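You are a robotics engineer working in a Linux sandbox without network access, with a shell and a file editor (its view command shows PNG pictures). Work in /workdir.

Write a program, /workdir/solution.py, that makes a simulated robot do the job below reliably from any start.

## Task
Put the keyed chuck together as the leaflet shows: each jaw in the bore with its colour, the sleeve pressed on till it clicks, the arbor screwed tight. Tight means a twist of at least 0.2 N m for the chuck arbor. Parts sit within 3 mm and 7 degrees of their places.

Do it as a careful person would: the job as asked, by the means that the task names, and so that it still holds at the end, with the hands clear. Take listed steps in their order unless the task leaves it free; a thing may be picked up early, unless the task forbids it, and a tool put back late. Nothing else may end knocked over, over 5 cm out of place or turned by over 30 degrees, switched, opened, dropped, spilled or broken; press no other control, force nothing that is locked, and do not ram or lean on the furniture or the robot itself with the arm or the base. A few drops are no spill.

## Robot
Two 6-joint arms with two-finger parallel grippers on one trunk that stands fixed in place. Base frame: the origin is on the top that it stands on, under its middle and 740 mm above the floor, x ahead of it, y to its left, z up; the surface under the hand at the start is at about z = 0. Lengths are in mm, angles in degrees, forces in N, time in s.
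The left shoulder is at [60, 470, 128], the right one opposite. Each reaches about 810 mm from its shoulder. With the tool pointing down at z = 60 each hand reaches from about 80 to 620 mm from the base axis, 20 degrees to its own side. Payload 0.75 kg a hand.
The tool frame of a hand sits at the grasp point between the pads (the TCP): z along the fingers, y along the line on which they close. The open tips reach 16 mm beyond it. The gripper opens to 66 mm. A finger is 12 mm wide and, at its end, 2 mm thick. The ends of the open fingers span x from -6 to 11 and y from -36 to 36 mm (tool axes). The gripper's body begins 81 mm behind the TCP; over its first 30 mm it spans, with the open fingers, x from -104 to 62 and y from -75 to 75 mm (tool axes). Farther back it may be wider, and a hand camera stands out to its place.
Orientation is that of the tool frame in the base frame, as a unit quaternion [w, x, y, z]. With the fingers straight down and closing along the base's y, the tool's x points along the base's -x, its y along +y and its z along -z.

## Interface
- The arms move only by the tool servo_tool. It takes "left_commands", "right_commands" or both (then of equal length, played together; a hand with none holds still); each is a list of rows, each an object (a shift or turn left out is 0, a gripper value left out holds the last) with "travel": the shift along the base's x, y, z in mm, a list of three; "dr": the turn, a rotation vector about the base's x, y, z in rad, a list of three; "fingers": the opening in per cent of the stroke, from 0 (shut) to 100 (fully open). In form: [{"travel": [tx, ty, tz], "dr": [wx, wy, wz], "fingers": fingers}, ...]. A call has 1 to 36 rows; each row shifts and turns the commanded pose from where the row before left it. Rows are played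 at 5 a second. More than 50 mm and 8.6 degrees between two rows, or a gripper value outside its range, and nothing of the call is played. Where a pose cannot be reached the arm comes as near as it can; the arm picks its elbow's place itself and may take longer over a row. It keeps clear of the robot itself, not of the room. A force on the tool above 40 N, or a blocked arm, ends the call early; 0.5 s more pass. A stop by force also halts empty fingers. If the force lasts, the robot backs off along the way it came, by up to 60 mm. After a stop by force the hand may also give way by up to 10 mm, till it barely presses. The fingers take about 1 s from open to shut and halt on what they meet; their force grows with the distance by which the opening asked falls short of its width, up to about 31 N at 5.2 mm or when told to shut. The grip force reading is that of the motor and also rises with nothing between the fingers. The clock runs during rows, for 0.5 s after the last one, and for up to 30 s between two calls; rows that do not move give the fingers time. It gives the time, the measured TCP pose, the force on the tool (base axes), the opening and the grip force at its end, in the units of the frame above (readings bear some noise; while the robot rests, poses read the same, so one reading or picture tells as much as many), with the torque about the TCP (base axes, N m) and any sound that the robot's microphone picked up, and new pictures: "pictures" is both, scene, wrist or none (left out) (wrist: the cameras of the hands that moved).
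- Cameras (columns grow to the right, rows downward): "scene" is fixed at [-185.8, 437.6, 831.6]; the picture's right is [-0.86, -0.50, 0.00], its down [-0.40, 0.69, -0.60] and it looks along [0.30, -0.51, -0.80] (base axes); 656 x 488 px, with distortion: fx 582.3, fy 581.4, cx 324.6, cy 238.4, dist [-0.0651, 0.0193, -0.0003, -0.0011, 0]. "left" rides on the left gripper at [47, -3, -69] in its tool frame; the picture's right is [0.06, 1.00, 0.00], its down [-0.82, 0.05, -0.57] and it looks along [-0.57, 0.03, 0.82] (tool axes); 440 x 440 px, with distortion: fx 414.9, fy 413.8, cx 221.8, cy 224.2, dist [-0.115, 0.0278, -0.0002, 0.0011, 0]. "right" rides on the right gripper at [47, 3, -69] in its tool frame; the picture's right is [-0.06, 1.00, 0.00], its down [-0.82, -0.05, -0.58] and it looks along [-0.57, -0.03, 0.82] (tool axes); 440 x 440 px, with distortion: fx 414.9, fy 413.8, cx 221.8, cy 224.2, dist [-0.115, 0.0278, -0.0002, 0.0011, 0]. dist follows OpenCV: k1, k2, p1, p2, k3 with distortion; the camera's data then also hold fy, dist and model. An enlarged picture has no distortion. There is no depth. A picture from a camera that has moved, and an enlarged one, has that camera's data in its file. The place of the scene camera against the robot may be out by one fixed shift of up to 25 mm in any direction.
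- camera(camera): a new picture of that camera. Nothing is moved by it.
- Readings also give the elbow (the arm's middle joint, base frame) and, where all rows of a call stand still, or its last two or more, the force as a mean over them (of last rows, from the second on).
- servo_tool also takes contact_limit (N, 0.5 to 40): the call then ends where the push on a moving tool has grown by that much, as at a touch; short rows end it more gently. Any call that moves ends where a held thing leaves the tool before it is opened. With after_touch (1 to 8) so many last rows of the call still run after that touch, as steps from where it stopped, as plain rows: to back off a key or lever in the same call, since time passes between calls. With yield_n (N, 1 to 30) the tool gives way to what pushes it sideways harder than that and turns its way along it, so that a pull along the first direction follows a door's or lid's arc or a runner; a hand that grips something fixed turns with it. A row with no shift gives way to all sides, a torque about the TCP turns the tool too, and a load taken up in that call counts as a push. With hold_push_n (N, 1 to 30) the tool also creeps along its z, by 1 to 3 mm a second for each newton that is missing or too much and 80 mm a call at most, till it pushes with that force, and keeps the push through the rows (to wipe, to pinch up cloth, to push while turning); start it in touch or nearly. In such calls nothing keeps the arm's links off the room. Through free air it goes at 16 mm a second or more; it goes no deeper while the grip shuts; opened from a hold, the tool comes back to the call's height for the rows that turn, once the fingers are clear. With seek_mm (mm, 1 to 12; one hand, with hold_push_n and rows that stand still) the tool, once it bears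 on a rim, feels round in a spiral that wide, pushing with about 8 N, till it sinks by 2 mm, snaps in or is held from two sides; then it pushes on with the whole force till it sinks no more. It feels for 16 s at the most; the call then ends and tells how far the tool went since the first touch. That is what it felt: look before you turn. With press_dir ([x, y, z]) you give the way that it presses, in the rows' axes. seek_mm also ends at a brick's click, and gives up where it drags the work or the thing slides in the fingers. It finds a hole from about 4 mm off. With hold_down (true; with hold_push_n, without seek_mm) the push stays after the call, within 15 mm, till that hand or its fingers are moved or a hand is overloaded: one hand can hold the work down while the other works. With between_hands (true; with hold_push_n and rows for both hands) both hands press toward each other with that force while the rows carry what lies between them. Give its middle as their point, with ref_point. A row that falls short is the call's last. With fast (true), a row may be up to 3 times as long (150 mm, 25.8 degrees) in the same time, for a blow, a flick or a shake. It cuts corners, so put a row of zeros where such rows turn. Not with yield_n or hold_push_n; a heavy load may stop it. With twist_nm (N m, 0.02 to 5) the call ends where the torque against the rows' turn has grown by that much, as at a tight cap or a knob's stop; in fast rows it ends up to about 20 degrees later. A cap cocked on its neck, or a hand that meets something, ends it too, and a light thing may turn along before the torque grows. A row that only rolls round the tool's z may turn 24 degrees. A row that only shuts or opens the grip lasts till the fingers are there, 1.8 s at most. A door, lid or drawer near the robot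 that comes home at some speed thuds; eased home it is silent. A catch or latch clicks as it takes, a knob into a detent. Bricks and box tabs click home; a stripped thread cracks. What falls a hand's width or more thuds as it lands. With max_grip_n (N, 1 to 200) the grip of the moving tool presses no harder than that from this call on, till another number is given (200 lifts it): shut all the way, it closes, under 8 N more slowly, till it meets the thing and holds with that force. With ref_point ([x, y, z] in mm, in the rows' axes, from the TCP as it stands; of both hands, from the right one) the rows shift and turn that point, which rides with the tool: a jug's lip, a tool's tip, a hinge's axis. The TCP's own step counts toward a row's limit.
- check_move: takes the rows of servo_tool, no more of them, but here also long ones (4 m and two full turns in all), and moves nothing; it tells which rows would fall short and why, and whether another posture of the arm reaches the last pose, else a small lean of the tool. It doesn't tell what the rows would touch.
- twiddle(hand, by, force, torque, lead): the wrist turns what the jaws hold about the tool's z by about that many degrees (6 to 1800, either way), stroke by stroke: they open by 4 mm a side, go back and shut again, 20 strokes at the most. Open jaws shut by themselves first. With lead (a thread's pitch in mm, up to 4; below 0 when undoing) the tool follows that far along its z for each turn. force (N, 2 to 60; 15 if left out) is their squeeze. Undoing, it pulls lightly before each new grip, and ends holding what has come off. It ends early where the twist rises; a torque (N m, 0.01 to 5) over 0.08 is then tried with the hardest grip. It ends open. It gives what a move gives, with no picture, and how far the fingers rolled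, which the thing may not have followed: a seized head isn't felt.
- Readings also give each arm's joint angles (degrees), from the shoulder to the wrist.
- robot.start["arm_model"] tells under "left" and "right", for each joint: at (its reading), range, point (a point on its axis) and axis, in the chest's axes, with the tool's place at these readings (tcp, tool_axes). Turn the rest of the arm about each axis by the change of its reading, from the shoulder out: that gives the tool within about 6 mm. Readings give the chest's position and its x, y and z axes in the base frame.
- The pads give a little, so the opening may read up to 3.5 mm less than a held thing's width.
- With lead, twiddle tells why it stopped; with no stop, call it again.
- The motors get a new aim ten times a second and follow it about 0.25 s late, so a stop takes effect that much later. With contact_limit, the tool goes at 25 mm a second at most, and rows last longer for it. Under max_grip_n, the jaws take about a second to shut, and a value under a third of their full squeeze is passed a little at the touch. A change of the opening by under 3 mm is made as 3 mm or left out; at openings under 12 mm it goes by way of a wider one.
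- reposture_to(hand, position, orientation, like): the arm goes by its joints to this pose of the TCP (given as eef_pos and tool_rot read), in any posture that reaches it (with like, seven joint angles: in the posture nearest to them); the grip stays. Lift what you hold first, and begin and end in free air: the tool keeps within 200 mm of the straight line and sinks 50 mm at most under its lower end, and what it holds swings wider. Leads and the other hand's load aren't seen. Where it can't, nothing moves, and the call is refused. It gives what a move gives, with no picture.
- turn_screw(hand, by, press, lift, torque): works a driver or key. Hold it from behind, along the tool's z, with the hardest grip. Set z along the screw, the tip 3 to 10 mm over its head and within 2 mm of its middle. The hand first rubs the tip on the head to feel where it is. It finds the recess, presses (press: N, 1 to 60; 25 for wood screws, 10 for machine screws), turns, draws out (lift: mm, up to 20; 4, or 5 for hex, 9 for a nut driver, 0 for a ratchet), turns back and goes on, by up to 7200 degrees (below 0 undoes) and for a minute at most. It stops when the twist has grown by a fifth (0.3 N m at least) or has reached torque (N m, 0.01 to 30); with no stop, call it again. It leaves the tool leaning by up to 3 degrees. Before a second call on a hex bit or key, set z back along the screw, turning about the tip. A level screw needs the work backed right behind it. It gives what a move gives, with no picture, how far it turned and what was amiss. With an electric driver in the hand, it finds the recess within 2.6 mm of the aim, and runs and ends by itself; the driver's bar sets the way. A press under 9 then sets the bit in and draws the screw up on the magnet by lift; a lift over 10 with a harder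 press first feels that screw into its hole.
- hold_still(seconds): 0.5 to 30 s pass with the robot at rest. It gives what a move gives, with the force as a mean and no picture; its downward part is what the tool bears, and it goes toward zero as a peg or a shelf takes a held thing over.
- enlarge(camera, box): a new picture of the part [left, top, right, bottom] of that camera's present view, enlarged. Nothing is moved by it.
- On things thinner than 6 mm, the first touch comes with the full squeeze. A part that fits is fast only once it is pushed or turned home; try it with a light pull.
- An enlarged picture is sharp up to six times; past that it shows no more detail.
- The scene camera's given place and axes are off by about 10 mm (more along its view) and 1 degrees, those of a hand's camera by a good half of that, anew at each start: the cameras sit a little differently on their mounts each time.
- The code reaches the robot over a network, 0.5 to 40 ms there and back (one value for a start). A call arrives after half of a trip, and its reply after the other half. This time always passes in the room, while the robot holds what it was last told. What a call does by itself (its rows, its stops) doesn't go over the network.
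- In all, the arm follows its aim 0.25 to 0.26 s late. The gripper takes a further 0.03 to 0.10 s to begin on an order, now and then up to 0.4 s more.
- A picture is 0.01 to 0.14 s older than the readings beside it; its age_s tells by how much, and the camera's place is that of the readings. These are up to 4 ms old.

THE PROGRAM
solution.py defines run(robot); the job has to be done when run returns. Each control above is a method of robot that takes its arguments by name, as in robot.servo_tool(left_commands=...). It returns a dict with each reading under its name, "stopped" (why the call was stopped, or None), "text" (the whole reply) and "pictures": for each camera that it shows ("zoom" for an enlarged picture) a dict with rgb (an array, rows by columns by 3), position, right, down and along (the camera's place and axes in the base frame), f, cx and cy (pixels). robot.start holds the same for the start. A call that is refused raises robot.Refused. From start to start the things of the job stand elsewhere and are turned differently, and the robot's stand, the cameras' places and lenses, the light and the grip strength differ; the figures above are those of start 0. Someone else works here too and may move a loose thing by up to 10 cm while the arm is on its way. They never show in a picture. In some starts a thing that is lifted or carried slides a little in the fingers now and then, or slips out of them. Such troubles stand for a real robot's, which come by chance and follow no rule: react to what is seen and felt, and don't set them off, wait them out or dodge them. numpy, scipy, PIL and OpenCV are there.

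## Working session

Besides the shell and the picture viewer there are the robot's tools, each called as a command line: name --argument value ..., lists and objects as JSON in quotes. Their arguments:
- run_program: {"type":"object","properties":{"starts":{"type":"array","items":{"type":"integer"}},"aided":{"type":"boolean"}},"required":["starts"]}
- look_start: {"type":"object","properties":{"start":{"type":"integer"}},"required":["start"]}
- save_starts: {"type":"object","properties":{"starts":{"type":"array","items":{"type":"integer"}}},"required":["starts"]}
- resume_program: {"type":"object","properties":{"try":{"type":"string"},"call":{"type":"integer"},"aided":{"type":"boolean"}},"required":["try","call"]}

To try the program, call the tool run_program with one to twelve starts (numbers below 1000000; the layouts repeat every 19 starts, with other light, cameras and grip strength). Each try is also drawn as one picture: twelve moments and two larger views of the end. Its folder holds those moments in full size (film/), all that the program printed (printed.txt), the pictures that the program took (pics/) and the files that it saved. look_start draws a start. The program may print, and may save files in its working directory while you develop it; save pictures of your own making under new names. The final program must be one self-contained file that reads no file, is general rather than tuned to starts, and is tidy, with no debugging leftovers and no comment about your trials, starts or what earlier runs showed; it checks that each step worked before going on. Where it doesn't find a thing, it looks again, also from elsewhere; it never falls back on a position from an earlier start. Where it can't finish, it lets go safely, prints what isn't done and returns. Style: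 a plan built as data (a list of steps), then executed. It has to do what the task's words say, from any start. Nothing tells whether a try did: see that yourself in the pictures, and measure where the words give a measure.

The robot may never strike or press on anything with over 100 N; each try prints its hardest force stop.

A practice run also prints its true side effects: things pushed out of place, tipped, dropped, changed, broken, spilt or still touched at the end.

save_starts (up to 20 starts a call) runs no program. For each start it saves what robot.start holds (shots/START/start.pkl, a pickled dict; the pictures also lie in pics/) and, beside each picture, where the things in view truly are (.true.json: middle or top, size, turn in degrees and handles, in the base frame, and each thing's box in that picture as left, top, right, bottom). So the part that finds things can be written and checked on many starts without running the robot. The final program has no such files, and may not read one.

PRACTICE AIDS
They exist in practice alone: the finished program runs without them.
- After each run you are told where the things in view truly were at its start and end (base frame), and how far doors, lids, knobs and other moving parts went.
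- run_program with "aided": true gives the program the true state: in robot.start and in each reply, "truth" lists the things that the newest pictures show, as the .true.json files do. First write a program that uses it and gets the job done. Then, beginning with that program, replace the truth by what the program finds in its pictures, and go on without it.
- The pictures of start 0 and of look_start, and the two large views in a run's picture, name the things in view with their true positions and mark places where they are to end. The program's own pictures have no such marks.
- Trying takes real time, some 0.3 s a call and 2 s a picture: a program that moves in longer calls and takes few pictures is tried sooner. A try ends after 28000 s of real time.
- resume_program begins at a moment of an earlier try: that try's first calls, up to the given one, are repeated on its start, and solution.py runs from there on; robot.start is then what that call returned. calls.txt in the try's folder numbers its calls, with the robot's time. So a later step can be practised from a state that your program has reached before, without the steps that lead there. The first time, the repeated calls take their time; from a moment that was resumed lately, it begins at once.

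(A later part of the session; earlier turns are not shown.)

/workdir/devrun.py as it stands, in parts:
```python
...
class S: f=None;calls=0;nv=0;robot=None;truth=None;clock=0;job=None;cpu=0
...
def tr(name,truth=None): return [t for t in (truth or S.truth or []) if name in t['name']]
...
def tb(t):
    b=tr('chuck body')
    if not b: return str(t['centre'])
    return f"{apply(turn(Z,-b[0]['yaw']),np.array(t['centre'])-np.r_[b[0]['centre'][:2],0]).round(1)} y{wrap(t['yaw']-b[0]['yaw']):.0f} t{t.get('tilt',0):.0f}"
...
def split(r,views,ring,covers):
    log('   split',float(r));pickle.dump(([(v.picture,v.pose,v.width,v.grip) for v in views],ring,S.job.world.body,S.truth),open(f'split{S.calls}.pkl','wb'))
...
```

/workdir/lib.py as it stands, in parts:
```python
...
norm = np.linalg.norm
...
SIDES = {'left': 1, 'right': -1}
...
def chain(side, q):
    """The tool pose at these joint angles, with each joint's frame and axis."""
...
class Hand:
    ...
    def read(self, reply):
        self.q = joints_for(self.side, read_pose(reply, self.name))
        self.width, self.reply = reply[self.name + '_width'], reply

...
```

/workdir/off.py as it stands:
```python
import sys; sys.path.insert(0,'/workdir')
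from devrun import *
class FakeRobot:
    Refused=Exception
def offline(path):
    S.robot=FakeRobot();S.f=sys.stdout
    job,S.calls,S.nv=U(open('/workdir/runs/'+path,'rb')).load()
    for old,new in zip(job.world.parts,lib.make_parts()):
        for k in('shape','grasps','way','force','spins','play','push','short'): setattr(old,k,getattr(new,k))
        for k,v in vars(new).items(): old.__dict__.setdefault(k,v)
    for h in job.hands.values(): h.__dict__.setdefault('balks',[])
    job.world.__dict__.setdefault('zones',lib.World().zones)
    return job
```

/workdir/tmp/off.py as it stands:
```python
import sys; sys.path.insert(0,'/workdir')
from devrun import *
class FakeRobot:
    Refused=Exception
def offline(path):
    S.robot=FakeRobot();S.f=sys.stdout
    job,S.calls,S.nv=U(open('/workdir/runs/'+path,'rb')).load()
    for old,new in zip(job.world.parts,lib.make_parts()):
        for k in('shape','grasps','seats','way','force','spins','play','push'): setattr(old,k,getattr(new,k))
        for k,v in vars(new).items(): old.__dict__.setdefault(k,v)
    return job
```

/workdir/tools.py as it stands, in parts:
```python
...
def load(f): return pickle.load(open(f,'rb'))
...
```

```bash
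cd /workdir; W=200 ./s 065 'TROUBLE\|!!\|end real' | grep -v "heard\|every row" | head -50; awk '/STEP back ring/{f=1} /STEP arbor/{f=0} f' runs/065_start102/out.txt | grep -v "fit see_body\|CHECKP" | cut -c1-170 | head -150
```

```text
== runs/065_start100
1226:[482 1148s]   !! stopped in row 5 (left hand): the torque grew by the amount asked; the commanded pose is now the measured one
1230:[490 1158s]   !! stopped in row 5 (left hand): the torque grew by the amount asked; the commanded pose is now the measured one
1246:[500 1179s] end real 1260.11 cpu 248.18
== runs/065_start101
971:[307 680s]   !! stopped in row 6 (right hand): the held thing left the tool; the commanded pose is now the measured one
972:[307 680s] TROUBLE the right arm was stopped: stopped in row 6 (right hand): the held thing left the tool; the commanded pose is now the measured one
1508:[581 1311s]   !! stopped in row 7 (right hand): the torque grew by the amount asked; the commanded pose is now the measured one
1512:[586 1317s]   !! stopped in row 3 (right hand): the torque grew by the amount asked; the commanded pose is now the measured one
1528:[596 1342s] end real 1336.79 cpu 246.50
== runs/065_start102
1439:[454 899s] TROUBLE the back ring does not go into its place
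1475:[498 965s]   !! stopped in row 1 (right hand): the force on the tool passed its limit at 40 N (the readings are from after the stop); the commanded pose is now the measured one
1571:[523 1005s] TROUBLE the back ring is not on the chuck
1918:[798 1630s]   !! stopped in row 13 (left hand): the torque grew by the amount asked; the commanded pose is now the measured one
1922:[805 1641s]   !! stopped in row 4 (left hand): the torque grew by the amount asked; the commanded pose is now the measured one
1938:[815 1662s] end real 1571.01 cpu 337.43
== runs/065_start103
1466:[567 1307s]   !! stopped in row 19 (left hand): the torque grew by the amount asked; the commanded pose is now the measured one
1470:[572 1315s]   !! stopped in row 4 (left hand): the torque grew by the amount asked; the commanded pose is now the measured one
1486:[582 1334s] end real 1349.10 cpu 275.91
== runs/065_start106
1513:[535 1230s]   !! stopped in row 18 (left hand): the torque grew by the amount asked; the commanded pose is now the measured one
1517:[541 1240s]   !! stopped in row 5 (left hand): the torque grew by the amount asked; the commanded pose is now the measured one
1533:[551 1261s] end real 1314.91 cpu 269.88
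== runs/065_start107
1310:[474 1036s]   !! stopped in row 19 (right hand): the torque grew by the amount asked; the commanded pose is now the measured one
1314:[479 1045s]   !! stopped in row 3 (right hand): the torque grew by the amount asked; the commanded pose is now the measured one
1330:[489 1066s] end real 1230.14 cpu 229.15
== runs/065_start108
1390:[544 1205s]   !! stopped in row 6 (right hand): the torque grew by the amount asked; the commanded pose is now the measured one
1394:[549 1211s]   !! stopped in row 3 (right hand): the torque grew by the amount asked; the commanded pose is now the measured one
1410:[559 1232s] end real 1287.49 cpu 235.50
== runs/065_start113
1419:[543 1235s]   !! stopped in row 15 (left hand): the torque grew by the amount asked; the commanded pose is now the measured one
1423:[549 1245s]   !! stopped in row 3 (left hand): the torque grew by the amount asked; the commanded pose is now the measured one
1439:[559 1263s] end real 1306.61 cpu 264.97
[347 745s] STEP back ring real1023
[347 745s] install  cpu214
[347 745s] fetch back ring cpu214
[347 745s] locate back ring cpu214
[351 754s]    fit check_board SLEEVE_BOARD v[111, 112] sh0.88 p0.50 n135 d[ 0.1 -0.8 -0.2] r[-0. -0. -0.]
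[351 754s]    found RING 0.72 [  93. -232.   19.] t1;
[351 754s]    MOVE 4.7 right [  97.9 -230.6   33.7] lean30@20 y110 w 32 rest None from [  92.8 -232.4   17. ] t0@30 x-0
[351 754s] pick right back ring   cpu216
[354 759s]    fit pick RING v[113] sh0.79 p0.47 n158 d[-0.1  0.2 -2.7] r[-0. -0.  0.]
[355 762s]    settle [0.8 0.7 0.7] -> [0.8 0.7 0.7] 0.4deg in 0
[356 764s]    settle [-0.2  0.9  0.5] -> [-0.2  0.9  0.5] 0.2deg in 0
[357 765s]    squeezed 30.20 33.40 [  98.  -231.4   30.6] lean30@20 y110 q [ 63.   7. 129.  23.  68.  29.]
[359 767s]    fit fit_hold RING v[114] sh0.75 p0.67 n127 d[0.5 0.1 1. ] r[ 0.4 -0.6 -0. ]
[359 767s]    fit fit_hold RING v[114] sh0.79 p0.58 n145 d[ 0.3 -0.  -1. ] r[-2.1  5.6  0. ]
[359 767s]    fit fit_hold RING v[114] sh0.80 p0.59 n143 d[ 0.3 -0.  -1.2] r[-1.   2.7  0. ]
[359 767s]    fit fit_hold RING v[114] sh0.78 p0.57 n145 d[ 0.4  0.  -2.1] r[-3.1  8.5  0. ]
[359 767s]    fit fit_hold RING v[114] sh0.80 p0.62 n137 d[ 0.2 -0.1 -0.1] r[ 0. -0.  0.]
[359 767s]    fit fit_hold RING v[114] sh0.72 p0.54 n137 d[ 0.2 -0.1  0.1] r[ 1.6 -4.2 -0. ]
[359 767s]    fit fit_hold RING v[114] sh0.78 p0.67 n127 d[ 0.2 -0.1 -0.5] r[ 0.3 -0.8 -0. ]
[359 767s]    fit fit_hold RING v[114] sh0.78 p0.67 n127 d[ 0.2 -0.  -0.7] r[ 0.8 -2.  -0. ]
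[359 767s]    fit fit_hold RING v[114] sh0.75 p0.67 n127 d[ 0.1 -0.1  0.4] r[ 1.2 -3.2 -0. ]
[359 767s]    fit fit_hold RING v[114] sh0.71 p0.55 n145 d[ 0.4 -0.  -1.1] r[ 2.  -5.5 -0. ]
[359 767s]    fit fit_hold RING v[114] sh0.73 p0.67 n127 d[ 0.1 -0.1  0.2] r[ 1.3 -3.5 -0. ]
[359 767s]    fit fit_hold RING v[114] sh0.64 p0.51 n148 d[ 0.  -0.2 -2.2] r[ 2.2 -6.  -0. ]
[359 767s]    fit fit_hold RING v[114] sh0.76 p0.55 n147 d[ 0.5  0.1 -3.1] r[-4.2 11.3  0.1]
[359 767s]    fit fit_hold RING v[114] sh0.80 p0.61 n136 d[ 0. -0.  0.] r[0.1 0.1 0. ]
[359 767s] lower right back ring cpu217
[359 767s] draw_back right cpu217
[361 772s]    fit fit_hold RING v[115] sh0.72 p0.69 n127 d[ 0.3 -0.3  1.2] r[-0.1  0.2  0. ]
[361 772s]    fit fit_hold RING v[115] sh0.70 p0.68 n145 d[ 0.  -0.1 -1.2] r[ 1.5  6.5 -0. ]
[361 772s]    fit fit_hold RING v[115] sh0.72 p0.69 n144 d[-0.  -0.1 -0.2] r[ 0.9  4.2 -0. ]
[361 772s]    fit fit_hold RING v[115] sh0.72 p0.70 n136 d[ 0.  -0.1 -0.2] r[ 0.6  2.8 -0. ]
[361 772s]    fit fit_hold RING v[115] sh0.65 p0.59 n146 d[ 0.1 -0.1 -1.6] r[ 1.8  7.9 -0. ]
[361 772s]    fit fit_hold RING v[115] sh0.73 p0.69 n127 d[-0.  -0.1 -0.5] r[ 0.6  2.7 -0. ]
[361 772s]    fit fit_hold RING v[115] sh0.71 p0.55 n137 d[-0.1 -0.   0.2] r[-0.8 -3.5  0. ]
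[361 772s]    fit fit_hold RING v[115] sh0.74 p0.70 n127 d[ 0.  -0.  -0.1] r[ 0.2  1.1 -0. ]
[361 772s]    fit fit_hold RING v[115] sh0.73 p0.70 n127 d[ 0. -0.  0.] r[-0.2 -0.9  0. ]
[361 772s]    fit fit_hold RING v[115] sh0.70 p0.53 n142 d[-0.1 -0.   0.2] r[-1.5 -6.5  0. ]
[361 772s]    fit fit_hold RING v[115] sh0.72 p0.64 n127 d[-0.1 -0.  -0.1] r[-0.5 -2.1  0. ]
[361 772s]    fit fit_hold RING v[115] sh0.72 p0.69 n144 d[ 0.5 -0.2  0.7] r[ 0.9  4.2 -0. ]
[361 772s]    fit fit_hold RING v[115] sh0.72 p0.70 n136 d[-0.1 -0.1  1. ] r[ 0.6  2.7 -0. ]
[361 772s]    fit fit_hold RING v[115] sh0.73 p0.69 n127 d[-0. -0. -0.] r[ 0.   0.9 -0. ]
[362 776s]    settle [-0.4 -0.8  0.3] -> [-0.4 -0.8  0.3] 0.2deg in 0
[363 776s]    fit fit_hold RING v[116] sh0.64 p0.69 n127 d[ 0.4 -0.3  1.3] r[-0.3 -0.5 -0. ]
[363 776s]    fit fit_hold RING v[116] sh0.74 p0.52 n145 d[ 0.5  0.  -0.5] r[1.2 5.5 0. ]
[363 776s]    fit fit_hold RING v[116] sh0.73 p0.51 n145 d[ 0.5  0.  -0.4] r[1.9 8.5 0.1]
[363 776s]    fit fit_hold RING v[116] sh0.73 p0.52 n143 d[0.4 0.1 0.7] r[0.5 2.5 0. ]
[363 776s]    fit fit_hold RING v[116] sh0.72 p0.56 n136 d[0.4 0.1 0.5] r[-0.  -0.2 -0. ]
[363 776s]    fit fit_hold RING v[116] sh0.69 p0.57 n134 d[0.3 0.1 0.6] r[-1.3 -5.9 -0.1]
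[363 776s]    fit fit_hold RING v[116] sh0.74 p0.69 n127 d[0.3 0.1 0. ] r[0.2 1.  0. ]
[363 776s]    fit fit_hold RING v[116] sh0.67 p0.53 n145 d[-0.1  0.1 -0.2] r[-1.7 -7.5 -0.1]
[363 776s]    fit fit_hold RING v[116] sh0.73 p0.69 n128 d[0.3 0.  0.3] r[-1.1 -5.  -0. ]
[363 776s]    fit fit_hold RING v[116] sh0.74 p0.69 n127 d[0.3 0.1 0.1] r[-0.2 -0.9 -0. ]
[363 776s]    fit fit_hold RING v[116] sh0.63 p0.54 n147 d[ 0.1  0.1 -1.1] r[-1.8 -8.3 -0.1]
[363 776s]    fit fit_hold RING v[116] sh0.74 p0.69 n127 d[0.3 0.  0.1] r[-0.7 -3.  -0. ]
[363 776s]    fit fit_hold RING v[116] sh0.73 p0.52 n143 d[0.3 0.1 1.8] r[0.6 2.5 0. ]
[363 776s]    fit fit_hold RING v[116] sh0.74 p0.69 n127 d[0. 0. 0.] r[0.2 0.2 0. ]
[365 781s]    settle [ 1.4  0.4 -0.8] -> [-0.1 -0.9  0.6] 0.6deg in 1
[366 781s]    fit fit_hold RING v[117] sh0.69 p0.72 n127 d[-0.  -0.   0.1] r[0.3 0.8 0. ]
[366 781s]    fit fit_hold RING v[117] sh0.71 p0.56 n145 d[ 0.2 -0.1 -1.5] r[1.5 6.7 0.1]
[366 781s]    fit fit_hold RING v[117] sh0.71 p0.55 n146 d[ 0.1 -0.  -0.4] r[0.9 4.  0. ]
[366 781s]    fit fit_hold RING v[117] sh0.71 p0.56 n143 d[ 0.1 -0.  -0.5] r[0.3 1.1 0. ]
[366 781s]    fit fit_hold RING v[117] sh0.65 p0.55 n146 d[ 0.2 -0.  -0.4] r[-1.6 -6.9 -0.1]
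[366 781s]    fit fit_hold RING v[117] sh0.67 p0.56 n140 d[ 0.1 -0.  -0.3] r[-1.3 -5.9 -0.1]
[366 781s]    fit fit_hold RING v[117] sh0.69 p0.55 n147 d[ 0.2 -0.1 -1.5] r[2.1 9.4 0.1]
[366 781s]    fit fit_hold RING v[117] sh0.69 p0.70 n127 d[ 0.1 -0.  -1. ] r[0.4 1.9 0. ]
[366 781s]    fit fit_hold RING v[117] sh0.69 p0.72 n128 d[ 0.  -0.  -0.6] r[-1.  -4.4 -0. ]
[366 781s]    fit fit_hold RING v[117] sh0.64 p0.56 n147 d[ 0.3 -0.1 -0.1] r[-2.  -8.7 -0.1]
[366 781s]    fit fit_hold RING v[117] sh0.70 p0.72 n127 d[ 0.1 -0.  -1.1] r[0.3 1.4 0. ]
[366 781s]    fit fit_hold RING v[117] sh0.71 p0.56 n143 d[ 0.1 -0.   0.7] r[0.3 1.2 0. ]
[366 781s]    fit fit_hold RING v[117] sh0.71 p0.56 n146 d[ 0.1 -0.   0.8] r[0.9 4.1 0. ]
[366 781s]    fit fit_hold RING v[117] sh0.69 p0.72 n127 d[-0.  -0.   0.1] r[0.3 0.8 0. ]
[367 784s]    settle [-0.2 -1.   0.4] -> [0.2 0.2 0.5] 0.5deg in 1
[371 788s]    slide_in False [-0.8  0.8 -2.6] 0.4deg
[372 788s]    fit fit_hold RING v[118] sh0.78 p0.74 n127 d[0. 0. 0.] r[-0.2 -1.   0. ]
[372 788s]    fit fit_hold RING v[118] sh0.77 p0.58 n145 d[ 0.1  0.  -0.4] r[ 1.7  7.5 -0. ]
[372 788s]    fit fit_hold RING v[118] sh0.75 p0.57 n146 d[ 0.2 -0.  -1.6] r[ 2.4 10.6 -0. ]
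[372 788s]    fit fit_hold RING v[118] sh0.78 p0.58 n143 d[ 0.1  0.  -0.5] r[ 1.   4.4 -0. ]
[372 788s]    fit fit_hold RING v[118] sh0.67 p0.59 n145 d[ 0.3 -0.  -0.5] r[-1.3 -5.9  0. ]
[372 788s]    fit fit_hold RING v[118] sh0.67 p0.60 n144 d[ 0.2 -0.  -0.6] r[-0.8 -3.5  0. ]
[372 788s]    fit fit_hold RING v[118] sh0.77 p0.59 n138 d[ 0.1  0.  -0.6] r[ 0.3  1.3 -0. ]
[372 788s]    fit fit_hold RING v[118] sh0.68 p0.61 n136 d[ 0.   0.  -0.5] r[-0.9 -4.1  0. ]
[372 788s]    fit fit_hold RING v[118] sh0.66 p0.59 n146 d[ 0.3 -0.  -0.3] r[-2.  -8.9  0. ]
[372 788s]    fit fit_hold RING v[118] sh0.64 p0.64 n148 d[ 0.1 -0.1 -2.6] r[ 2.4 10.5 -0. ]
[372 788s]    fit fit_hold RING v[118] sh0.78 p0.58 n144 d[0.1 0.  0.7] r[ 1.   4.3 -0. ]
[372 788s]    fit fit_hold RING v[118] sh0.78 p0.71 n127 d[ 0.1  0.  -1.1] r[ 0.1  0.5 -0. ]
[372 788s]    fit fit_hold RING v[118] sh0.77 p0.61 n138 d[0.1 0.  0.6] r[ 0.3  1.4 -0. ]
[372 788s]    fit fit_hold RING v[118] sh0.78 p0.72 n127 d[-0. -0. -0.] r[0.1 0.2 0. ]
[373 791s]    settle [-0.9  0.8  2.4] -> [0.3 0.8 1.8] 1.3deg in 1
[374 791s]    fit fit_hold RING v[119] sh0.74 p0.76 n127 d[0. 0. 0.] r[0.1 0.2 0. ]
[374 791s]    fit fit_hold RING v[119] sh0.72 p0.58 n145 d[ 0.2 -0.  -1.6] r[1.9 8.4 0. ]
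[374 791s]    fit fit_hold RING v[119] sh0.73 p0.58 n145 d[ 0.1 -0.  -0.5] r[1.2 5.4 0. ]
[374 791s]    fit fit_hold RING v[119] sh0.70 p0.57 n147 d[ 0.2 -0.1 -2.7] r[ 2.4 10.9  0. ]
[374 791s]    fit fit_hold RING v[119] sh0.74 p0.59 n143 d[ 0.1  0.  -0.6] r[0.6 2.4 0. ]
[374 791s]    fit fit_hold RING v[119] sh0.67 p0.57 n145 d[ 0.1  0.  -0.5] r[-1.6 -7.1 -0. ]
[374 791s]    fit fit_hold RING v[119] sh0.64 p0.59 n147 d[ 0.2 -0.  -0.3] r[-1.9 -8.4 -0. ]
[374 791s]    fit fit_hold RING v[119] sh0.67 p0.61 n137 d[ 0.1  0.  -0.5] r[-1.2 -5.4 -0. ]
[374 791s]    fit fit_hold RING v[119] sh0.73 p0.65 n133 d[ 0.1  0.  -0.8] r[0.1 0.5 0. ]
[374 791s]    fit fit_hold RING v[119] sh0.73 p0.76 n128 d[ 0.1 -0.  -1. ] r[-1.2 -5.5 -0. ]
[374 791s]    fit fit_hold RING v[119] sh0.73 p0.58 n145 d[ 0.1 -0.   0.7] r[1.2 5.4 0. ]
[374 791s]    fit fit_hold RING v[119] sh0.74 p0.59 n143 d[0.  0.  0.6] r[0.6 2.5 0. ]
[374 791s]    fit fit_hold RING v[119] sh0.74 p0.76 n127 d[ 0.  -0.  -1.1] r[-0.2 -1.  -0. ]
[374 791s]    fit fit_hold RING v[119] sh0.74 p0.76 n127 d[-0.  0.  0.] r[0.2 0.6 0. ]
[375 794s]    settle [0.4 1.1 1.7] -> [ 0.   0.  -0.8] 0.3deg in 1
[379 799s]    slide_in False [-0.3  0.6 -2.6] 0.3deg
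[380 799s]    fit fit_hold RING v[120] sh0.75 p0.76 n127 d[0. 0. 0.] r[0.1 0.  0. ]
[380 799s]    fit fit_hold RING v[120] sh0.74 p0.58 n145 d[ 0.2 -0.1 -1.6] r[ 1.6  7.1 -0. ]
[380 799s]    fit fit_hold RING v[120] sh0.75 p0.58 n144 d[ 0.1 -0.  -0.5] r[ 1.   4.3 -0. ]
[380 799s]    fit fit_hold RING v[120] sh0.73 p0.57 n147 d[ 0.2 -0.1 -1.5] r[ 2.3 10.  -0. ]
[380 799s]    fit fit_hold RING v[120] sh0.68 p0.58 n144 d[ 0.2  0.  -0.5] r[-1.5 -6.5  0. ]
[380 799s]    fit fit_hold RING v[120] sh0.76 p0.59 n143 d[ 0.1 -0.  -0.6] r[ 0.3  1.3 -0. ]
[380 799s]    fit fit_hold RING v[120] sh0.68 p0.58 n141 d[ 0.1  0.1 -0.6] r[-1.2 -5.6  0. ]
[380 799s]    fit fit_hold RING v[120] sh0.75 p0.58 n144 d[ 0.1 -0.   0.7] r[ 1.   4.3 -0. ]
[380 799s]    fit fit_hold RING v[120] sh0.71 p0.76 n128 d[ 0.1  0.  -1. ] r[-1.2 -5.4  0. ]
[380 799s]    fit fit_hold RING v[120] sh0.75 p0.71 n127 d[ 0.1 -0.  -1.1] r[ 0.2  1.  -0. ]
[380 799s]    fit fit_hold RING v[120] sh0.65 p0.58 n145 d[ 0.3 -0.  -0.1] r[-1.8 -8.1  0. ]
[380 799s]    fit fit_hold RING v[120] sh0.75 p0.60 n142 d[ 0.1 -0.   0.6] r[ 0.3  1.4 -0. ]
[380 799s]    fit fit_hold RING v[120] sh0.62 p0.71 n147 d[ 0.1 -0.1 -2.5] r[ 1.9  8.3 -0. ]
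[380 799s]    fit fit_hold RING v[120] sh0.75 p0.73 n127 d[-0.   0.  -0.1] r[ 0.   0.3 -0. ]
[380 799s]    settle [-0.3  0.6  2.4] -> [-0.3  0.6  2.4] 0.4deg in 0
[381 799s]    fit fit_hold RING v[121] sh0.75 p0.76 n127 d[0. 0. 0.] r[-0.  -0.1  0. ]
[381 799s]    fit fit_hold RING v[121] sh0.74 p0.58 n145 d[ 0.2 -0.1 -1.6] r[ 1.7  7.5 -0. ]
[381 799s]    fit fit_hold RING v[121] sh0.75 p0.58 n144 d[ 0.1 -0.  -0.5] r[ 1.   4.4 -0. ]
[381 799s]    fit fit_hold RING v[121] sh0.73 p0.58 n146 d[ 0.2 -0.1 -1.5] r[ 2.3 10.4 -0. ]
[381 799s]    fit fit_hold RING v[121] sh0.75 p0.59 n143 d[ 0.1 -0.  -0.6] r[ 0.3  1.4 -0. ]
[381 799s]    fit fit_hold RING v[121] sh0.68 p0.57 n144 d[ 0.2  0.  -0.5] r[-1.5 -6.7  0. ]
[381 799s]    fit fit_hold RING v[121] sh0.68 p0.58 n143 d[ 0.1  0.1 -0.6] r[-1.3 -5.7  0. ]
[381 799s]    fit fit_hold RING v[121] sh0.75 p0.59 n144 d[ 0.1 -0.   0.7] r[ 1.   4.5 -0. ]
[381 799s]    fit fit_hold RING v[121] sh0.72 p0.76 n128 d[ 0.1  0.  -1. ] r[-1.3 -5.7  0. ]
[381 799s]    fit fit_hold RING v[121] sh0.65 p0.58 n145 d[ 0.3 -0.  -0.2] r[-1.8 -8.1  0. ]
[381 799s]    fit fit_hold RING v[121] sh0.75 p0.71 n127 d[ 0.1 -0.  -1.1] r[ 0.3  1.1 -0. ]
[381 799s]    fit fit_hold RING v[121] sh0.75 p0.60 n143 d[ 0.1 -0.   0.6] r[ 0.3  1.5 -0. ]
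[381 799s]    fit fit_hold RING v[121] sh0.74 p0.59 n145 d[ 0.1 -0.   0.7] r[ 1.8  7.8 -0. ]
[381 799s]    fit fit_hold RING v[121] sh0.75 p0.73 n127 d[-0.  0. -0.] r[ 0.1  0.4 -0. ]
[384 806s]    settle [-0.2  0.4  2.6] -> [0.4 0.2 0.2] 0.2deg in 3
[388 811s]    slide_in False [-0.5  0.2 -2.4] 0.5deg
[389 811s]    fit fit_hold RING v[122] sh0.75 p0.77 n127 d[ 0. -0. -0.] r[-0.3 -0.7 -0. ]
[389 811s]    fit fit_hold RING v[122] sh0.75 p0.58 n146 d[ 0.2 -0.  -1.6] r[1.7 7.7 0. ]
[389 811s]    fit fit_hold RING v[122] sh0.76 p0.59 n145 d[ 0.1 -0.  -0.5] r[1.  4.4 0. ]
[389 811s]    fit fit_hold RING v[122] sh0.71 p0.60 n147 d[ 0.2 -0.1 -2.7] r[2.1 9.3 0. ]
[389 811s]    fit fit_hold RING v[122] sh0.76 p0.60 n143 d[ 0.1 -0.  -0.6] r[ 0.3  1.5 -0. ]
[389 811s]    fit fit_hold RING v[122] sh0.66 p0.60 n140 d[ 0.2 -0.  -0.5] r[-1.2 -5.4 -0. ]
[389 811s]    fit fit_hold RING v[122] sh0.76 p0.59 n145 d[ 0.1 -0.   0.7] r[1.  4.5 0. ]
[389 811s]    fit fit_hold RING v[122] sh0.70 p0.59 n140 d[ 0.1  0.1 -0.7] r[-1.1 -5.   0. ]
[389 811s]    fit fit_hold RING v[122] sh0.65 p0.61 n142 d[ 0.3 -0.  -0.2] r[-1.7 -7.4 -0. ]
[389 811s]    fit fit_hold RING v[122] sh0.70 p0.69 n127 d[ 0.   0.  -0.9] r[-0.9 -4.  -0. ]
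[389 811s]    fit fit_hold RING v[122] sh0.75 p0.65 n133 d[ 0.1 -0.  -0.9] r[-0.1 -0.6 -0. ]
[389 811s]    fit fit_hold RING v[122] sh0.76 p0.60 n143 d[ 0.1 -0.   0.5] r[ 0.4  1.6 -0. ]
[389 811s]    fit fit_hold RING v[122] sh0.74 p0.66 n133 d[ 0.  -0.   0.3] r[-0.1 -0.4 -0. ]
[389 811s]    fit fit_hold RING v[122] sh0.75 p0.77 n127 d[ 0.  -0.  -0.1] r[-0.2 -0.7 -0. ]
```

```bash
cd /workdir; awk '/STEP back ring/{f=1} /STEP arbor/{f=0} f' runs/065_start102/out.txt | grep -v "fit fit_hold\|CHECKP\|fit inspect" | cut -c1-170 | sed -n '14,125p'; python - <<'E'
import sys; sys.path.insert(0,'/workdir')
from off import *
for n in range(113,140):
    v=load(f'runs/065_start102/v{n:03d}.pkl');S.truth=v['truth']
    print(n,v['call'],[tb(t) for t in tr('back ring')])
E
```

```text
[359 767s] draw_back right cpu217
[361 772s]    fit see_body BODY v[115] sh0.73 p0.96 n208 d[-0.1 -0.  -2.3] r[-0.3 -0.2 -0. ]
[361 772s]    fit see_body BODY v[115] sh0.65 p0.96 n215 d[-0.1  0.  -0.2] r[-0.  0. -0.]
[362 776s]    settle [-0.4 -0.8  0.3] -> [-0.4 -0.8  0.3] 0.2deg in 0
[363 776s]    fit see_body BODY v[116] sh0.64 p0.50 n141 d[ 0.5 -0.  -0.6] r[ 0.1 -0.2  0.1]
[363 776s]    fit see_body BODY v[116] sh0.62 p0.50 n139 d[ 0.5 -0.  -0.2] r[ 0.  -0.1  0. ]
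[365 781s]    settle [ 1.4  0.4 -0.8] -> [-0.1 -0.9  0.6] 0.6deg in 1
[366 781s]    fit see_body BODY v[117] sh0.65 p0.50 n125 d[ 0.1 -0.1 -1. ] r[ 0.1 -0.1  0.1]
[366 781s]    fit see_body BODY v[117] sh0.57 p0.50 n128 d[ 0.2 -0.1 -0.3] r[ 0.  -0.1  0. ]
[367 784s]    settle [-0.2 -1.   0.4] -> [0.2 0.2 0.5] 0.5deg in 1
[371 788s]    slide_in False [-0.8  0.8 -2.6] 0.4deg
[373 791s]    settle [-0.9  0.8  2.4] -> [0.3 0.8 1.8] 1.3deg in 1
[374 791s]    fit see_body BODY v[119] sh0.65 p0.50 n130 d[ 0.2  0.1 -0.9] r[ 0.  -0.1  0.1]
[374 791s]    fit see_body BODY v[119] sh0.60 p0.50 n130 d[ 0.3  0.1 -0.3] r[ 0.  -0.1  0. ]
[375 794s]    settle [0.4 1.1 1.7] -> [ 0.   0.  -0.8] 0.3deg in 1
[379 799s]    slide_in False [-0.3  0.6 -2.6] 0.3deg
[380 799s]    settle [-0.3  0.6  2.4] -> [-0.3  0.6  2.4] 0.4deg in 0
[381 799s]    fit see_body BODY v[121] sh0.66 p0.50 n134 d[0.3 0.4 0.3] r[ 0.5 -0.1 -0. ]
[381 799s]    fit see_body BODY v[121] sh0.57 p0.50 n134 d[ 0.3  0.  -0.1] r[ 0.1 -0.1  0. ]
[384 806s]    settle [-0.2  0.4  2.6] -> [0.4 0.2 0.2] 0.2deg in 3
[388 811s]    slide_in False [-0.5  0.2 -2.4] 0.5deg
[389 811s]    settle [-0.6  0.3  2.6] -> [-0.6  0.3  2.6] 1.0deg in 0
[390 811s]    fit see_body BODY v[123] sh0.68 p0.50 n133 d[-0.   0.5 -0. ] r[ 0.4 -0.1 -0. ]
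[390 811s]    fit see_body BODY v[123] sh0.59 p0.50 n135 d[ 0.   0.  -0.2] r[ 0.  -0.1  0. ]
[391 815s]    settle [0.  0.3 2.6] -> [0.1 0.2 0.8] 1.3deg in 1
[395 821s]    slide_in False [ 0.3  0.3 -2.4] 0.6deg
[396 821s]    settle [-0.7  0.2  2.4] -> [-0.7  0.2  2.4] 1.2deg in 0
[397 821s]    fit see_body BODY v[125] sh0.68 p0.50 n134 d[0.4 0.4 0.1] r[ 0.3 -0.1 -0.1]
[397 821s]    fit see_body BODY v[125] sh0.62 p0.26 n135 d[ 0.3  0.1 -0.2] r[ 0.1 -0.1  0. ]
[403 832s]    settle [-0.8  1.2  2.5] -> [-0.4 -0.2  0.1] 0.8deg in 6
[407 837s]    slide_in False [ 0.3 -0.8 -3.3] 0.8deg
[417 850s]    settle [ 0.8 -1.6  1.9] -> [ 0.  -0.2 -0.9] 1.9deg in 9
[418 850s]    fit see_body BODY v[127] sh0.65 p0.50 n136 d[0.3 0.4 0.2] r[ 0.4 -0.1 -0. ]
[418 850s]    fit see_body BODY v[127] sh0.58 p0.50 n136 d[ 0.2  0.  -0.1] r[ 0.1 -0.1  0. ]
[424 860s]    settle [-0.5 -1.1 -0.7] -> [ 0.1  0.1 -1.4] 1.5deg in 6
[428 865s]    slide_in False [ 0.1 -0.2 -2.5] 0.2deg
[429 865s]    settle [0.6 0.6 2.4] -> [0.6 0.6 2.4] 0.3deg in 0
[430 865s]    fit see_body BODY v[129] sh0.66 p0.83 n121 d[ 0.2 -0.1 -0.5] r[-0.1 -0.2  0.1]
[430 865s]    fit see_body BODY v[129] sh0.61 p0.78 n122 d[ 0.1  0.  -0.1] r[-0.  -0.1  0. ]
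[432 871s]    settle [-1.   0.6  2.4] -> [-0.   0.1  1.2] 0.8deg in 2
[436 876s]    slide_in False [-1.3  0.1 -2.3] 0.6deg
[437 876s]    settle [0.1 0.1 2.7] -> [0.1 0.1 2.7] 0.6deg in 0
[438 876s]    fit see_body BODY v[131] sh0.67 p0.50 n125 d[0.1 0.3 0.2] r[ 0.4 -0.1 -0. ]
[438 876s]    fit see_body BODY v[131] sh0.62 p0.47 n124 d[ 0.1 -0.1 -0.1] r[ 0.  -0.1  0. ]
[440 882s]    settle [ 0.8 -1.2  2.7] -> [ 0.4 -0.   0.2] 0.7deg in 2
[444 887s]    slide_in False [-0.  -0.4 -2.4] 0.5deg
[446 889s]    settle [-0.7  0.8  2.6] -> [0.3 0.4 1.4] 0.4deg in 1
[447 889s]    fit see_body BODY v[133] sh0.67 p0.82 n124 d[0.2 0.2 0.3] r[ 0.3 -0.1 -0.1]
[447 889s]    fit see_body BODY v[133] sh0.62 p0.82 n123 d[0.2 0.  0. ] r[ 0.1 -0.  -0. ]
[449 894s]    settle [1.1 1.5 1.4] -> [ 0.3 -0.   0.8] 0.9deg in 2
[453 899s]    slide_in False [-0.4  0.7 -2.2] 0.2deg
[454 899s] TROUBLE the back ring does not go into its place
[454 899s] recover cpu246
[456 902s] draw_back right cpu246
[458 904s]    slide_in True [-0.7 -0.1  1.1] 0.2deg
[461 908s]    slide_in True [-0.6 -0.6  1.3] 0.3deg
[461 908s] set_down right cpu246
[471 924s]    settle [ 0.3 -0.4 -2. ] -> [-0.3 -0.3 -1.2] 1.7deg in 8
[477 934s]    slide_in False [ 0.3  0.7 -3.4] 0.5deg
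[477 934s] let_go right cpu248
[479 938s] STEP back ring real1198
[479 938s] install  cpu249
[479 938s] fetch back ring cpu249
[479 938s] locate back ring cpu249
[484 945s]    fit check_board SLEEVE_BOARD v[136, 137] sh0.74 p0.50 n92 d[0.8 0.1 0.5] r[-0.   0.  -0.5]
[484 945s]    found RING 0.63 [ 170. -310.    3.] t0;
[484 945s]    MOVE 10.2 right [ 171.5 -307.2   17.2] lean22@60 y150 w 32 rest None from [ 169.8 -310.2   -0.1] t0@-116 x30
[486 948s]   !!  every row is in reach
[486 948s] pick right back ring   cpu250
[489 951s]    fit pick RING v[138] sh0.84 p0.97 n138 d[ 0.  -0.1 -0.1] r[-0.  -0.1 -0. ]
[490 954s]    settle [ 0.3 -0.4 -0.9] -> [ 0.3 -0.4 -0.9] 0.2deg in 0
[497 964s]    settle [-1.2 -0.6 -1.1] -> [-1.1 -0.6 -1. ] 0.2deg in 6
[498 965s]   !! stopped in row 1 (right hand): the force on the tool passed its limit at 40 N (the readings are from after the stop); the commanded pose is now the measur
[498 965s]    squeezed 33.60 0.10 [ 174.9 -307.9   18.2] lean23@61 y150 q [ 55.   3. 135.  -1.  64.  -5.]
[500 967s] lower right back ring cpu251
[500 967s] draw_back right cpu251
[502 974s]    fit see_body BODY v[140] sh0.81 p0.97 n234 d[-0.4  0.  -1.5] r[-0.3  0.2  0.1]
[502 974s]    fit see_body BODY v[140] sh0.78 p0.95 n234 d[-0.1  0.1 -0.1] r[-0. -0. -0.]
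[504 978s]    settle [-2.3  0.5 -0.5] -> [ 0.1 -0.3 -1.2] 0.5deg in 1
[505 978s]    fit see_body BODY v[141] sh0.72 p0.97 n175 d[-0.2  0.  -0.8] r[0.  0.1 0.1]
[505 978s]    fit see_body BODY v[141] sh0.68 p0.97 n177 d[-0.1  0.  -0.2] r[-0.  0.  0.]
[506 981s]    settle [-0.2 -0.9 -0.1] -> [-0.2 -0.9 -0.1] 0.3deg in 0
[507 981s]    fit see_body BODY v[142] sh0.72 p0.94 n164 d[-0.  -0.  -0.8] r[0.1 0.1 0.2]
[507 981s]    fit see_body BODY v[142] sh0.69 p0.97 n164 d[ 0.  -0.1 -0.1] r[-0. -0.  0.]
[513 991s]    settle [-0.1 -1.  -0.1] -> [ 0.1 -0.5 -0.4] 0.3deg in 6
[515 993s]    slide_in True [0.8 0.9 0.1] 0.3deg
[516 993s] let_go right cpu257
[518 997s] seated back ring cpu257
[518 997s] inspect back ring cpu257
[518 997s] hand_at_chuck cpu257
[521 1001s]    fit see_body BODY v[144] sh0.66 p0.98 n237 d[-0.3 -0.4 -1.2] r[ 0.2  0.  -0.2]
[521 1001s]    fit see_body BODY v[144] sh0.63 p0.98 n235 d[-0.  -0.2 -0.1] r[ 0.  0. -0.]
[523 1005s]    fit see_body BODY v[145] sh0.61 p0.96 n205 d[-0.2 -0.5  0.7] r[ 0.1  0.2 -0.1]
[523 1005s]    fit see_body BODY v[145] sh0.60 p0.96 n205 d[-0.1 -0.1  0.1] r[-0.  0.  0.]
[523 1005s] TROUBLE the back ring is not on the chuck
[523 1005s] recover cpu258
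[525 1007s] STEP back ring real1228
[525 1007s] install  cpu259
[525 1007s] fetch back ring cpu259
[525 1007s] locate back ring cpu259
[525 1007s] scan right    cpu259
[543 1030s]    found RING 0.15 [ 176. -177.   13.] t1; 0.13 [113. -34.   5.] t11; 0.10 [141.  80.   8.] t17;
[543 1030s]    found RING 0.30 [ 170. -185.    8.] t19; 0.17 [318.  66.   5.] t16; 0.15 [ 291. -149.    6.] t21;
[543 1030s] scan left    cpu270
[568 1072s]    fit check_board JAW_BOARD v[155, 156, 157, 158, 159, 160, 161, 162, 163, 164, 165, 166] sh0.78 p0.50 n1321 d[-0.2  0.4  0.1] r[-0.  -0.   0.2]
[568 1072s]    found RING 0.19 [141. 431.   3.] t18; 0.16 [223. 208.   2.] t7; 0.13 [137. 318.   9.] t8;
[568 1072s]    found RING 0.21 [339. 244.   3.] t13; 0.19 [141. 431.   3.] t18; 0.18 [184. 216.  14.] t9;
[568 1072s] scan right    cpu283
[593 1116s]    fit check_board SLEEVE_BOARD v[167, 168, 169, 170, 171, 172, 173, 174, 175, 176, 177, 178] sh0.86 p0.50 n1091 d[-0.1  0.1  0.3] r[-0. -0.  0.]
[593 1116s]    found RING 0.63 [ 171. -312.    3.] t1; 0.15 [  92. -230.   19.] t20; 0.15 [ 172. -182.   19.] t8;
[597 1127s]    fit check_board SLEEVE_BOARD v[179, 180] sh0.80 p0.50 n187 d[0.7 0.3 0.3] r[-0.   0.  -0.3]
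[597 1127s]    found RING 0.57 [ 172. -312.    3.] t1;
113 354 ['[-211.3  147.    20. ] y162 t0']
114 359 ['[-212.2  147.4   41. ] y162 t0']
115 361 ['[-29.1  -8.7 137. ] y129 t1']
116 363 ['[  0.9  -0.5 116. ] y129 t0']
117 366 ['[  0.9  -0.5 104. ] y129 t2']
118 372 ['[ -0.9   0.5 102. ] y128 t2']
119 374 ['[  0.5   0.9 103. ] y129 t2']
120 380 ['[  0.   0. 102.] y128 t2']
121 381 ['[  0.   0. 102.] y129 t2']
122 389 ['[  0.   0. 102.] y128 t3']
123 390 ['[  0.   0. 102.] y128 t2']
124 396 ['[  0.   0. 102.] y128 t4']
125 397 ['[  0.   0. 102.] y128 t3']
126 408 ['[  2.7   0.9 103. ] y128 t1']
127 418 ['[  1.3   0.4 106. ] y128 t2']
128 429 ['[  0.5   0.9 102. ] y128 t0']
129 430 ['[  0.5   0.9 102. ] y128 t0']
130 437 ['[  0.5   0.9 102. ] y127 t1']
131 438 ['[  0.5   0.9 102. ] y127 t1']
132 445 ['[ -0.9   0.5 102. ] y127 t1']
133 447 ['[  0.5   0.9 104. ] y127 t1']
134 454 ['[  0.9  -0.5 102. ] y127 t1']
135 463 ['[-314.9  113.3   20. ] y-169 t7']
136 482 ['[-315.8  113.8    3. ] y-171 t0']
137 484 ['[-315.8  113.8    3. ] y-171 t0']
138 489 ['[-315.8  113.8    3. ] y-171 t0']
139 500 ['[-317.6  112.4    3. ] y-169 t0']
```

```bash
cd /workdir; for k in RING ARBOR SLEEVE HALF JAW; do echo $k; cat runs/05[67]_*/out.txt runs/06[35]_*/out.txt | grep "fit pick $k" | sed 's/.*d\[\(.*\)\] r.*/\1/' | awk '{printf "%s ", $3}' | fold -w 220; echo; done
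cat > an68.py <<'E'
from off import *
from lib import *
import glob
rows=[]
for d in sorted(glob.glob('runs/06[35]*')):
    Sn=load(d+'/sends.pkl');L=open(d+'/out.txt').read().split('\n')
    for l in L:
        m=re.match(r'\[(\d+) \d+s\]    settle (\[.*\]) -> (\[.*\]) .*in (\d+)',l)
        if not m or int(m[4])<1: continue
        e,n=int(m[1]),int(m[4]);ss=[s for s in Sn if e-n<s['call']<=e];side=SIDES[ss[0]['h']]
        pre=[s for s in Sn if s['call']<=e-n and s['h']==ss[0]['h']][-1]
        st=np.zeros(6);out=[]
        for s in ss:
            st+=s['cmd'][-1]-s['q']-(s['u0'] if 0 else 0)
            nxt=[t for t in Sn if t['call']>s['call'] and t['h']==s['h']]
            st-=nxt[0]['u0'] if nxt and s is not ss[-1] else 0
            dp=(chain(side,s['q']+st)[0]-chain(side,s['q'])[0])[:3,3];out.append(round(float(norm(dp)),1))
        dF=np.array(ss[-1]['F'])-pre['F']
        rows.append((max(out),d[5:],e,m[3],out,dF.round(),np.round(ss[-1]['F'])))
rows.sort(key=lambda r:-r[0])
print(len(rows),np.percentile([r[0] for r in rows],[50,75,90,95,99]))
for r in rows[:32]: print(*r)
E
python an68.py
```

```text
RING
-0.2 0.4 -2.2 0.9 1.1 -2.2 -0. 0.7 -2.2 -1.9 -2.3 -1.3 -2.5 -1.6 -0.3 -1.5 0.5 -2.2 -0.8 0.1 0.5 0.6 0.6 -1.8 -2.7 -0.1 -0.2 -1.9 -0.6 -0.4 -2. -1.8 
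ARBOR
-0.8 0.3 -0.1 0.1 -0.2 0.7 0.2 -0.6 -0.1 -0.5 0.1 0.3 0.7 0.2 -0. -0.5 -0.2 -0.2 -0.2 -0.4 -0.4 -0.5 0.4 0.3 -0.3 0.3 -0.4 -0.8 0.9 0.3 -0.7 1.3 0. 1.2 -0.8 -0.3 -0. -0.5 -0.8 -0.6 -0.7 0.6 -0.5 0.1 0.3 -0.1 -0.2 -0.2 0.
3 -0.5 
SLEEVE
-0.7 -0.6 -0.5 -0. 0.8 -0.3 0.1 0.6 -0. 0.5 -0. 0.8 -0.7 0.5 -0.2 0.5 0.5 -0.1 -0.2 0.6 0.5 0.7 0.2 0.3 -0.1 0. -0.1 0. 0.3 0.1 0.6 
HALF
-1. -1.1 -2.3 -0.7 -1.9 -0.8 -1.6 -0.6 -1.3 -1.3 0.3 -1. -0.6 -0.1 -0.2 -0.2 -0.5 -0. -0.3 0.4 0.2 -0.1 -0.2 -1.2 -0.3 -1. -0.7 -1. -0.1 0.2 -0.5 -0.2 0.2 -1.3 -1.3 0.5 0. -0.4 -0.8 -2.3 -0.4 -0.7 -0.4 -0.8 -0.7 -0.7 -1.
1 -0.8 -0.2 -0.8 -0.9 -0.9 -0.2 -1.3 -0.6 -1.2 -0.8 -1.6 -1. -1.3 -0.8 -1. -1. -1.4 -0.8 -0.9 -1.3 -1.4 -1.2 -0.5 -1.2 -1. -0.9 -1.6 -1.3 1.2 -1.2 -0.6 -1.4 -1.1 -0.9 -1. -1.2 0.1 -1.2 -1.1 -1.2 -1.5 -1.1 -0.6 -0.7 -0.8 
-0.8 -0.7 -1.2 -0.7 -0.7 -0.9 -1.1 -0.9 -0.8 -0.4 -1. -1.2 -0.5 -1. -1. -0.9 -0.8 -1.1 -0.6 -0.7 -0.9 -0.2 -0.5 -0.5 -0.6 0.2 -0.9 -0.8 -0.3 -0.3 0.1 -1. -1.2 -1.2 -0.4 -1.3 -0.2 -1. -1. 0.2 -0.5 -0.6 -0.5 -0.8 -1. -0.3 
-1.4 -0.3 -1. -0.4 -1.3 -0.8 -0.6 -0.8 -1. -1.3 -1. 
JAW
0. 0. -0.3 1.6 1.3 0.3 1. 0.8 1.3 1.5 0.2 0.1 -0.3 0. 0.1 0.1 0.7 0.8 0.6 0.2 0.1 0.2 0.1 -0.3 0.3 -0.2 0.4 0.5 0.3 0.9 0.5 0.5 -0.3 0.7 0.8 0.5 0.1 -0. 0.2 0.6 -0.4 -0.5 0.9 -0. 0. 0. 0. 0.2 -0. 0.2 -0. 0.4 1. -0.2 1.1 
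0.2 0.4 0.5 0.5 0.5 0.3 0.3 0.1 -0.1 0.3 -0.1 -0.3 -0. -0. 0.7 -0.2 0. -0. 0.1 0. 0.4 0.2 -0.4 0.3 -0.4 0.9 0.7 0.4 -0.5 0.6 0.8 0.2 0.4 0.2 -0.5 0.9 -0. -0.5 0.9 0.2 -0.5 -0.1 -0.5 0.1 -0.2 -0. 
481 [0.9  1.5  2.2  2.6  5.42]
6.6 063_start86 309 [-0.1  0.1  0.5] [1.0, 2.8, 4.2, 5.9, 6.6] [ 11. -23.  -1.] [ 3. -9. -3.]
6.3 065_start102 610 [-1.2  0.  -1.1] [0.8, 1.7, 2.6, 3.7, 4.7, 6.3] [ 6. -4. 12.] [ 5. -4. 18.]
5.5 063_start77 319 [ 0.4 -0.1 -3.3] [2.3, 5.5] [-2. -7. -1.] [-1. -3. -4.]
5.5 065_start102 259 [-0.8 -0.1 -1.5] [1.2, 2.3, 3.5, 4.5, 5.5, 4.6, 3.4, 1.7] [ 4. -7.  0.] [-1.  2. -1.]
5.5 065_start102 497 [-1.1 -0.6 -1. ] [0.8, 1.6, 2.4, 3.2, 3.9, 5.5] [-2. -6. 15.] [ 2.  1. 21.]
5.4 065_start108 100 [ 0.3 -0.  -2.7] [1.4, 1.2, 2.8, 5.4] [-10.  29.  -5.] [-3. 10. -3.]
4.7 063_start79 434 [ 0.4  0.2 -1.8] [1.2, 0.3, 4.7, 4.5, 4.3, 2.8] [2. 7. 0.] [-1. -1. -3.]
4.3 063_start85 384 [-0.1  0.5  0.6] [1.6, 4.3, 3.8] [-4. -9. -3.] [ -6. -13.  -4.]
3.9 065_start102 197 [0.1 0.2 2.4] [1.2, 2.2, 3.9] [-3.  6. -5.] [ 2. -6. -3.]
3.7 063_start78 252 [0.4 0.2 0.9] [1.6, 2.7, 3.7] [ 1. -5. -2.] [-0. -0. -3.]
3.7 063_start93 192 [ 0.9  0.  -1. ] [1.9, 3.7, 2.8] [ 3. -5.  2.] [  6. -14.  -0.]
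3.5 065_start101 92 [ 0.4 -1.2  2.6] [3.5] [ 0.  0. -1.] [ 3. -8.  1.]
3.4 063_start86 204 [-0.1  0.2 -2. ] [1.4, 3.4] [ 2. -8.  4.] [ 2. -8.  0.]
3.2 063_start90 352 [0.2 0.  0.5] [3.2, 2.1] [5. 9. 2.] [-2. -5. -2.]
3.2 065_start103 358 [-0.3  0.4 -3.2] [3.2] [3. 7. 4.] [2. 4. 1.]
3.1 063_start85 347 [-0.4 -0.4  0.8] [1.2, 2.0, 3.1] [10. 25.  7.] [ 8. 20.  3.]
3.1 063_start86 313 [-0.  -0.2  0. ] [3.1, 3.0] [-4. 11.  0.] [ 1. -1. -1.]
3.0 063_start77 328 [-0.3  0.6  1.2] [2.6, 2.3, 2.2, 2.1, 3.0, 2.9] [ 5.  8. -0.] [ 3.  6. -2.]
3.0 065_start108 183 [ 0.3 -1.1 -1.3] [1.7, 3.0] [-1.  0.  0.] [-3.  6. -3.]
2.9 065_start102 622 [ 0.2 -0.1  1.3] [0.7, 1.6, 2.9] [ 4. 10.  1.] [ 2.  5. -2.]
2.8 065_start107 236 [ 0.2 -0.2  0.1] [1.1, 2.2, 2.8] [-5.  8. -5.] [-2.  2. -4.]
2.7 063_start77 381 [-0.3 -0.5 -2.6] [2.7] [ 0. -1.  0.] [2. 2. 1.]
2.7 065_start102 424 [ 0.1  0.1 -1.4] [1.1, 1.1, 0.8, 1.0, 1.0, 2.7] [-1. -6. -0.] [ 0. -2. -2.]
2.7 065_start103 362 [0.1 1.2 1.6] [1.1, 2.7] [ -4. -10.  -4.] [ 1.  2. -5.]
2.6 063_start78 529 [-0.   0.3  1. ] [1.1, 2.4, 2.6] [ -4. -14.  -6.] [-3. -9. -5.]
2.6 063_start80 128 [ 0.3 -0.2 -3. ] [2.6] [ 3. -9.  4.] [  4. -10.   1.]
2.6 063_start86 84 [-0.4  0.1 -2.3] [2.6] [ 2. -1.  4.] [ 3. -3.  1.]
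2.6 065_start102 246 [ 0.2  0.9 -2.4] [2.6] [-3.  4. -1.] [-5. 11. -2.]
2.6 065_start103 366 [-0.2  0.2  0. ] [1.0, 2.6, 1.8] [0. 2. 2.] [ 2.  5. -3.]
2.5 063_start78 369 [ 1.   0.1 -1. ] [0.7, 1.8, 2.5, 2.1, 2.1, 1.7, 2.2, 2.0, 1.9] [1. 4. 0.] [-2. -4. -3.]
2.5 065_start100 154 [-0.4 -0.7 -2.3] [2.5] [1. 4. 4.] [-1.  4.  0.]
2.4 065_start101 356 [-0.1  0.3  0.7] [1.3, 2.0, 2.4] [-1.  1. -3.] [-0. -1. -4.]
```

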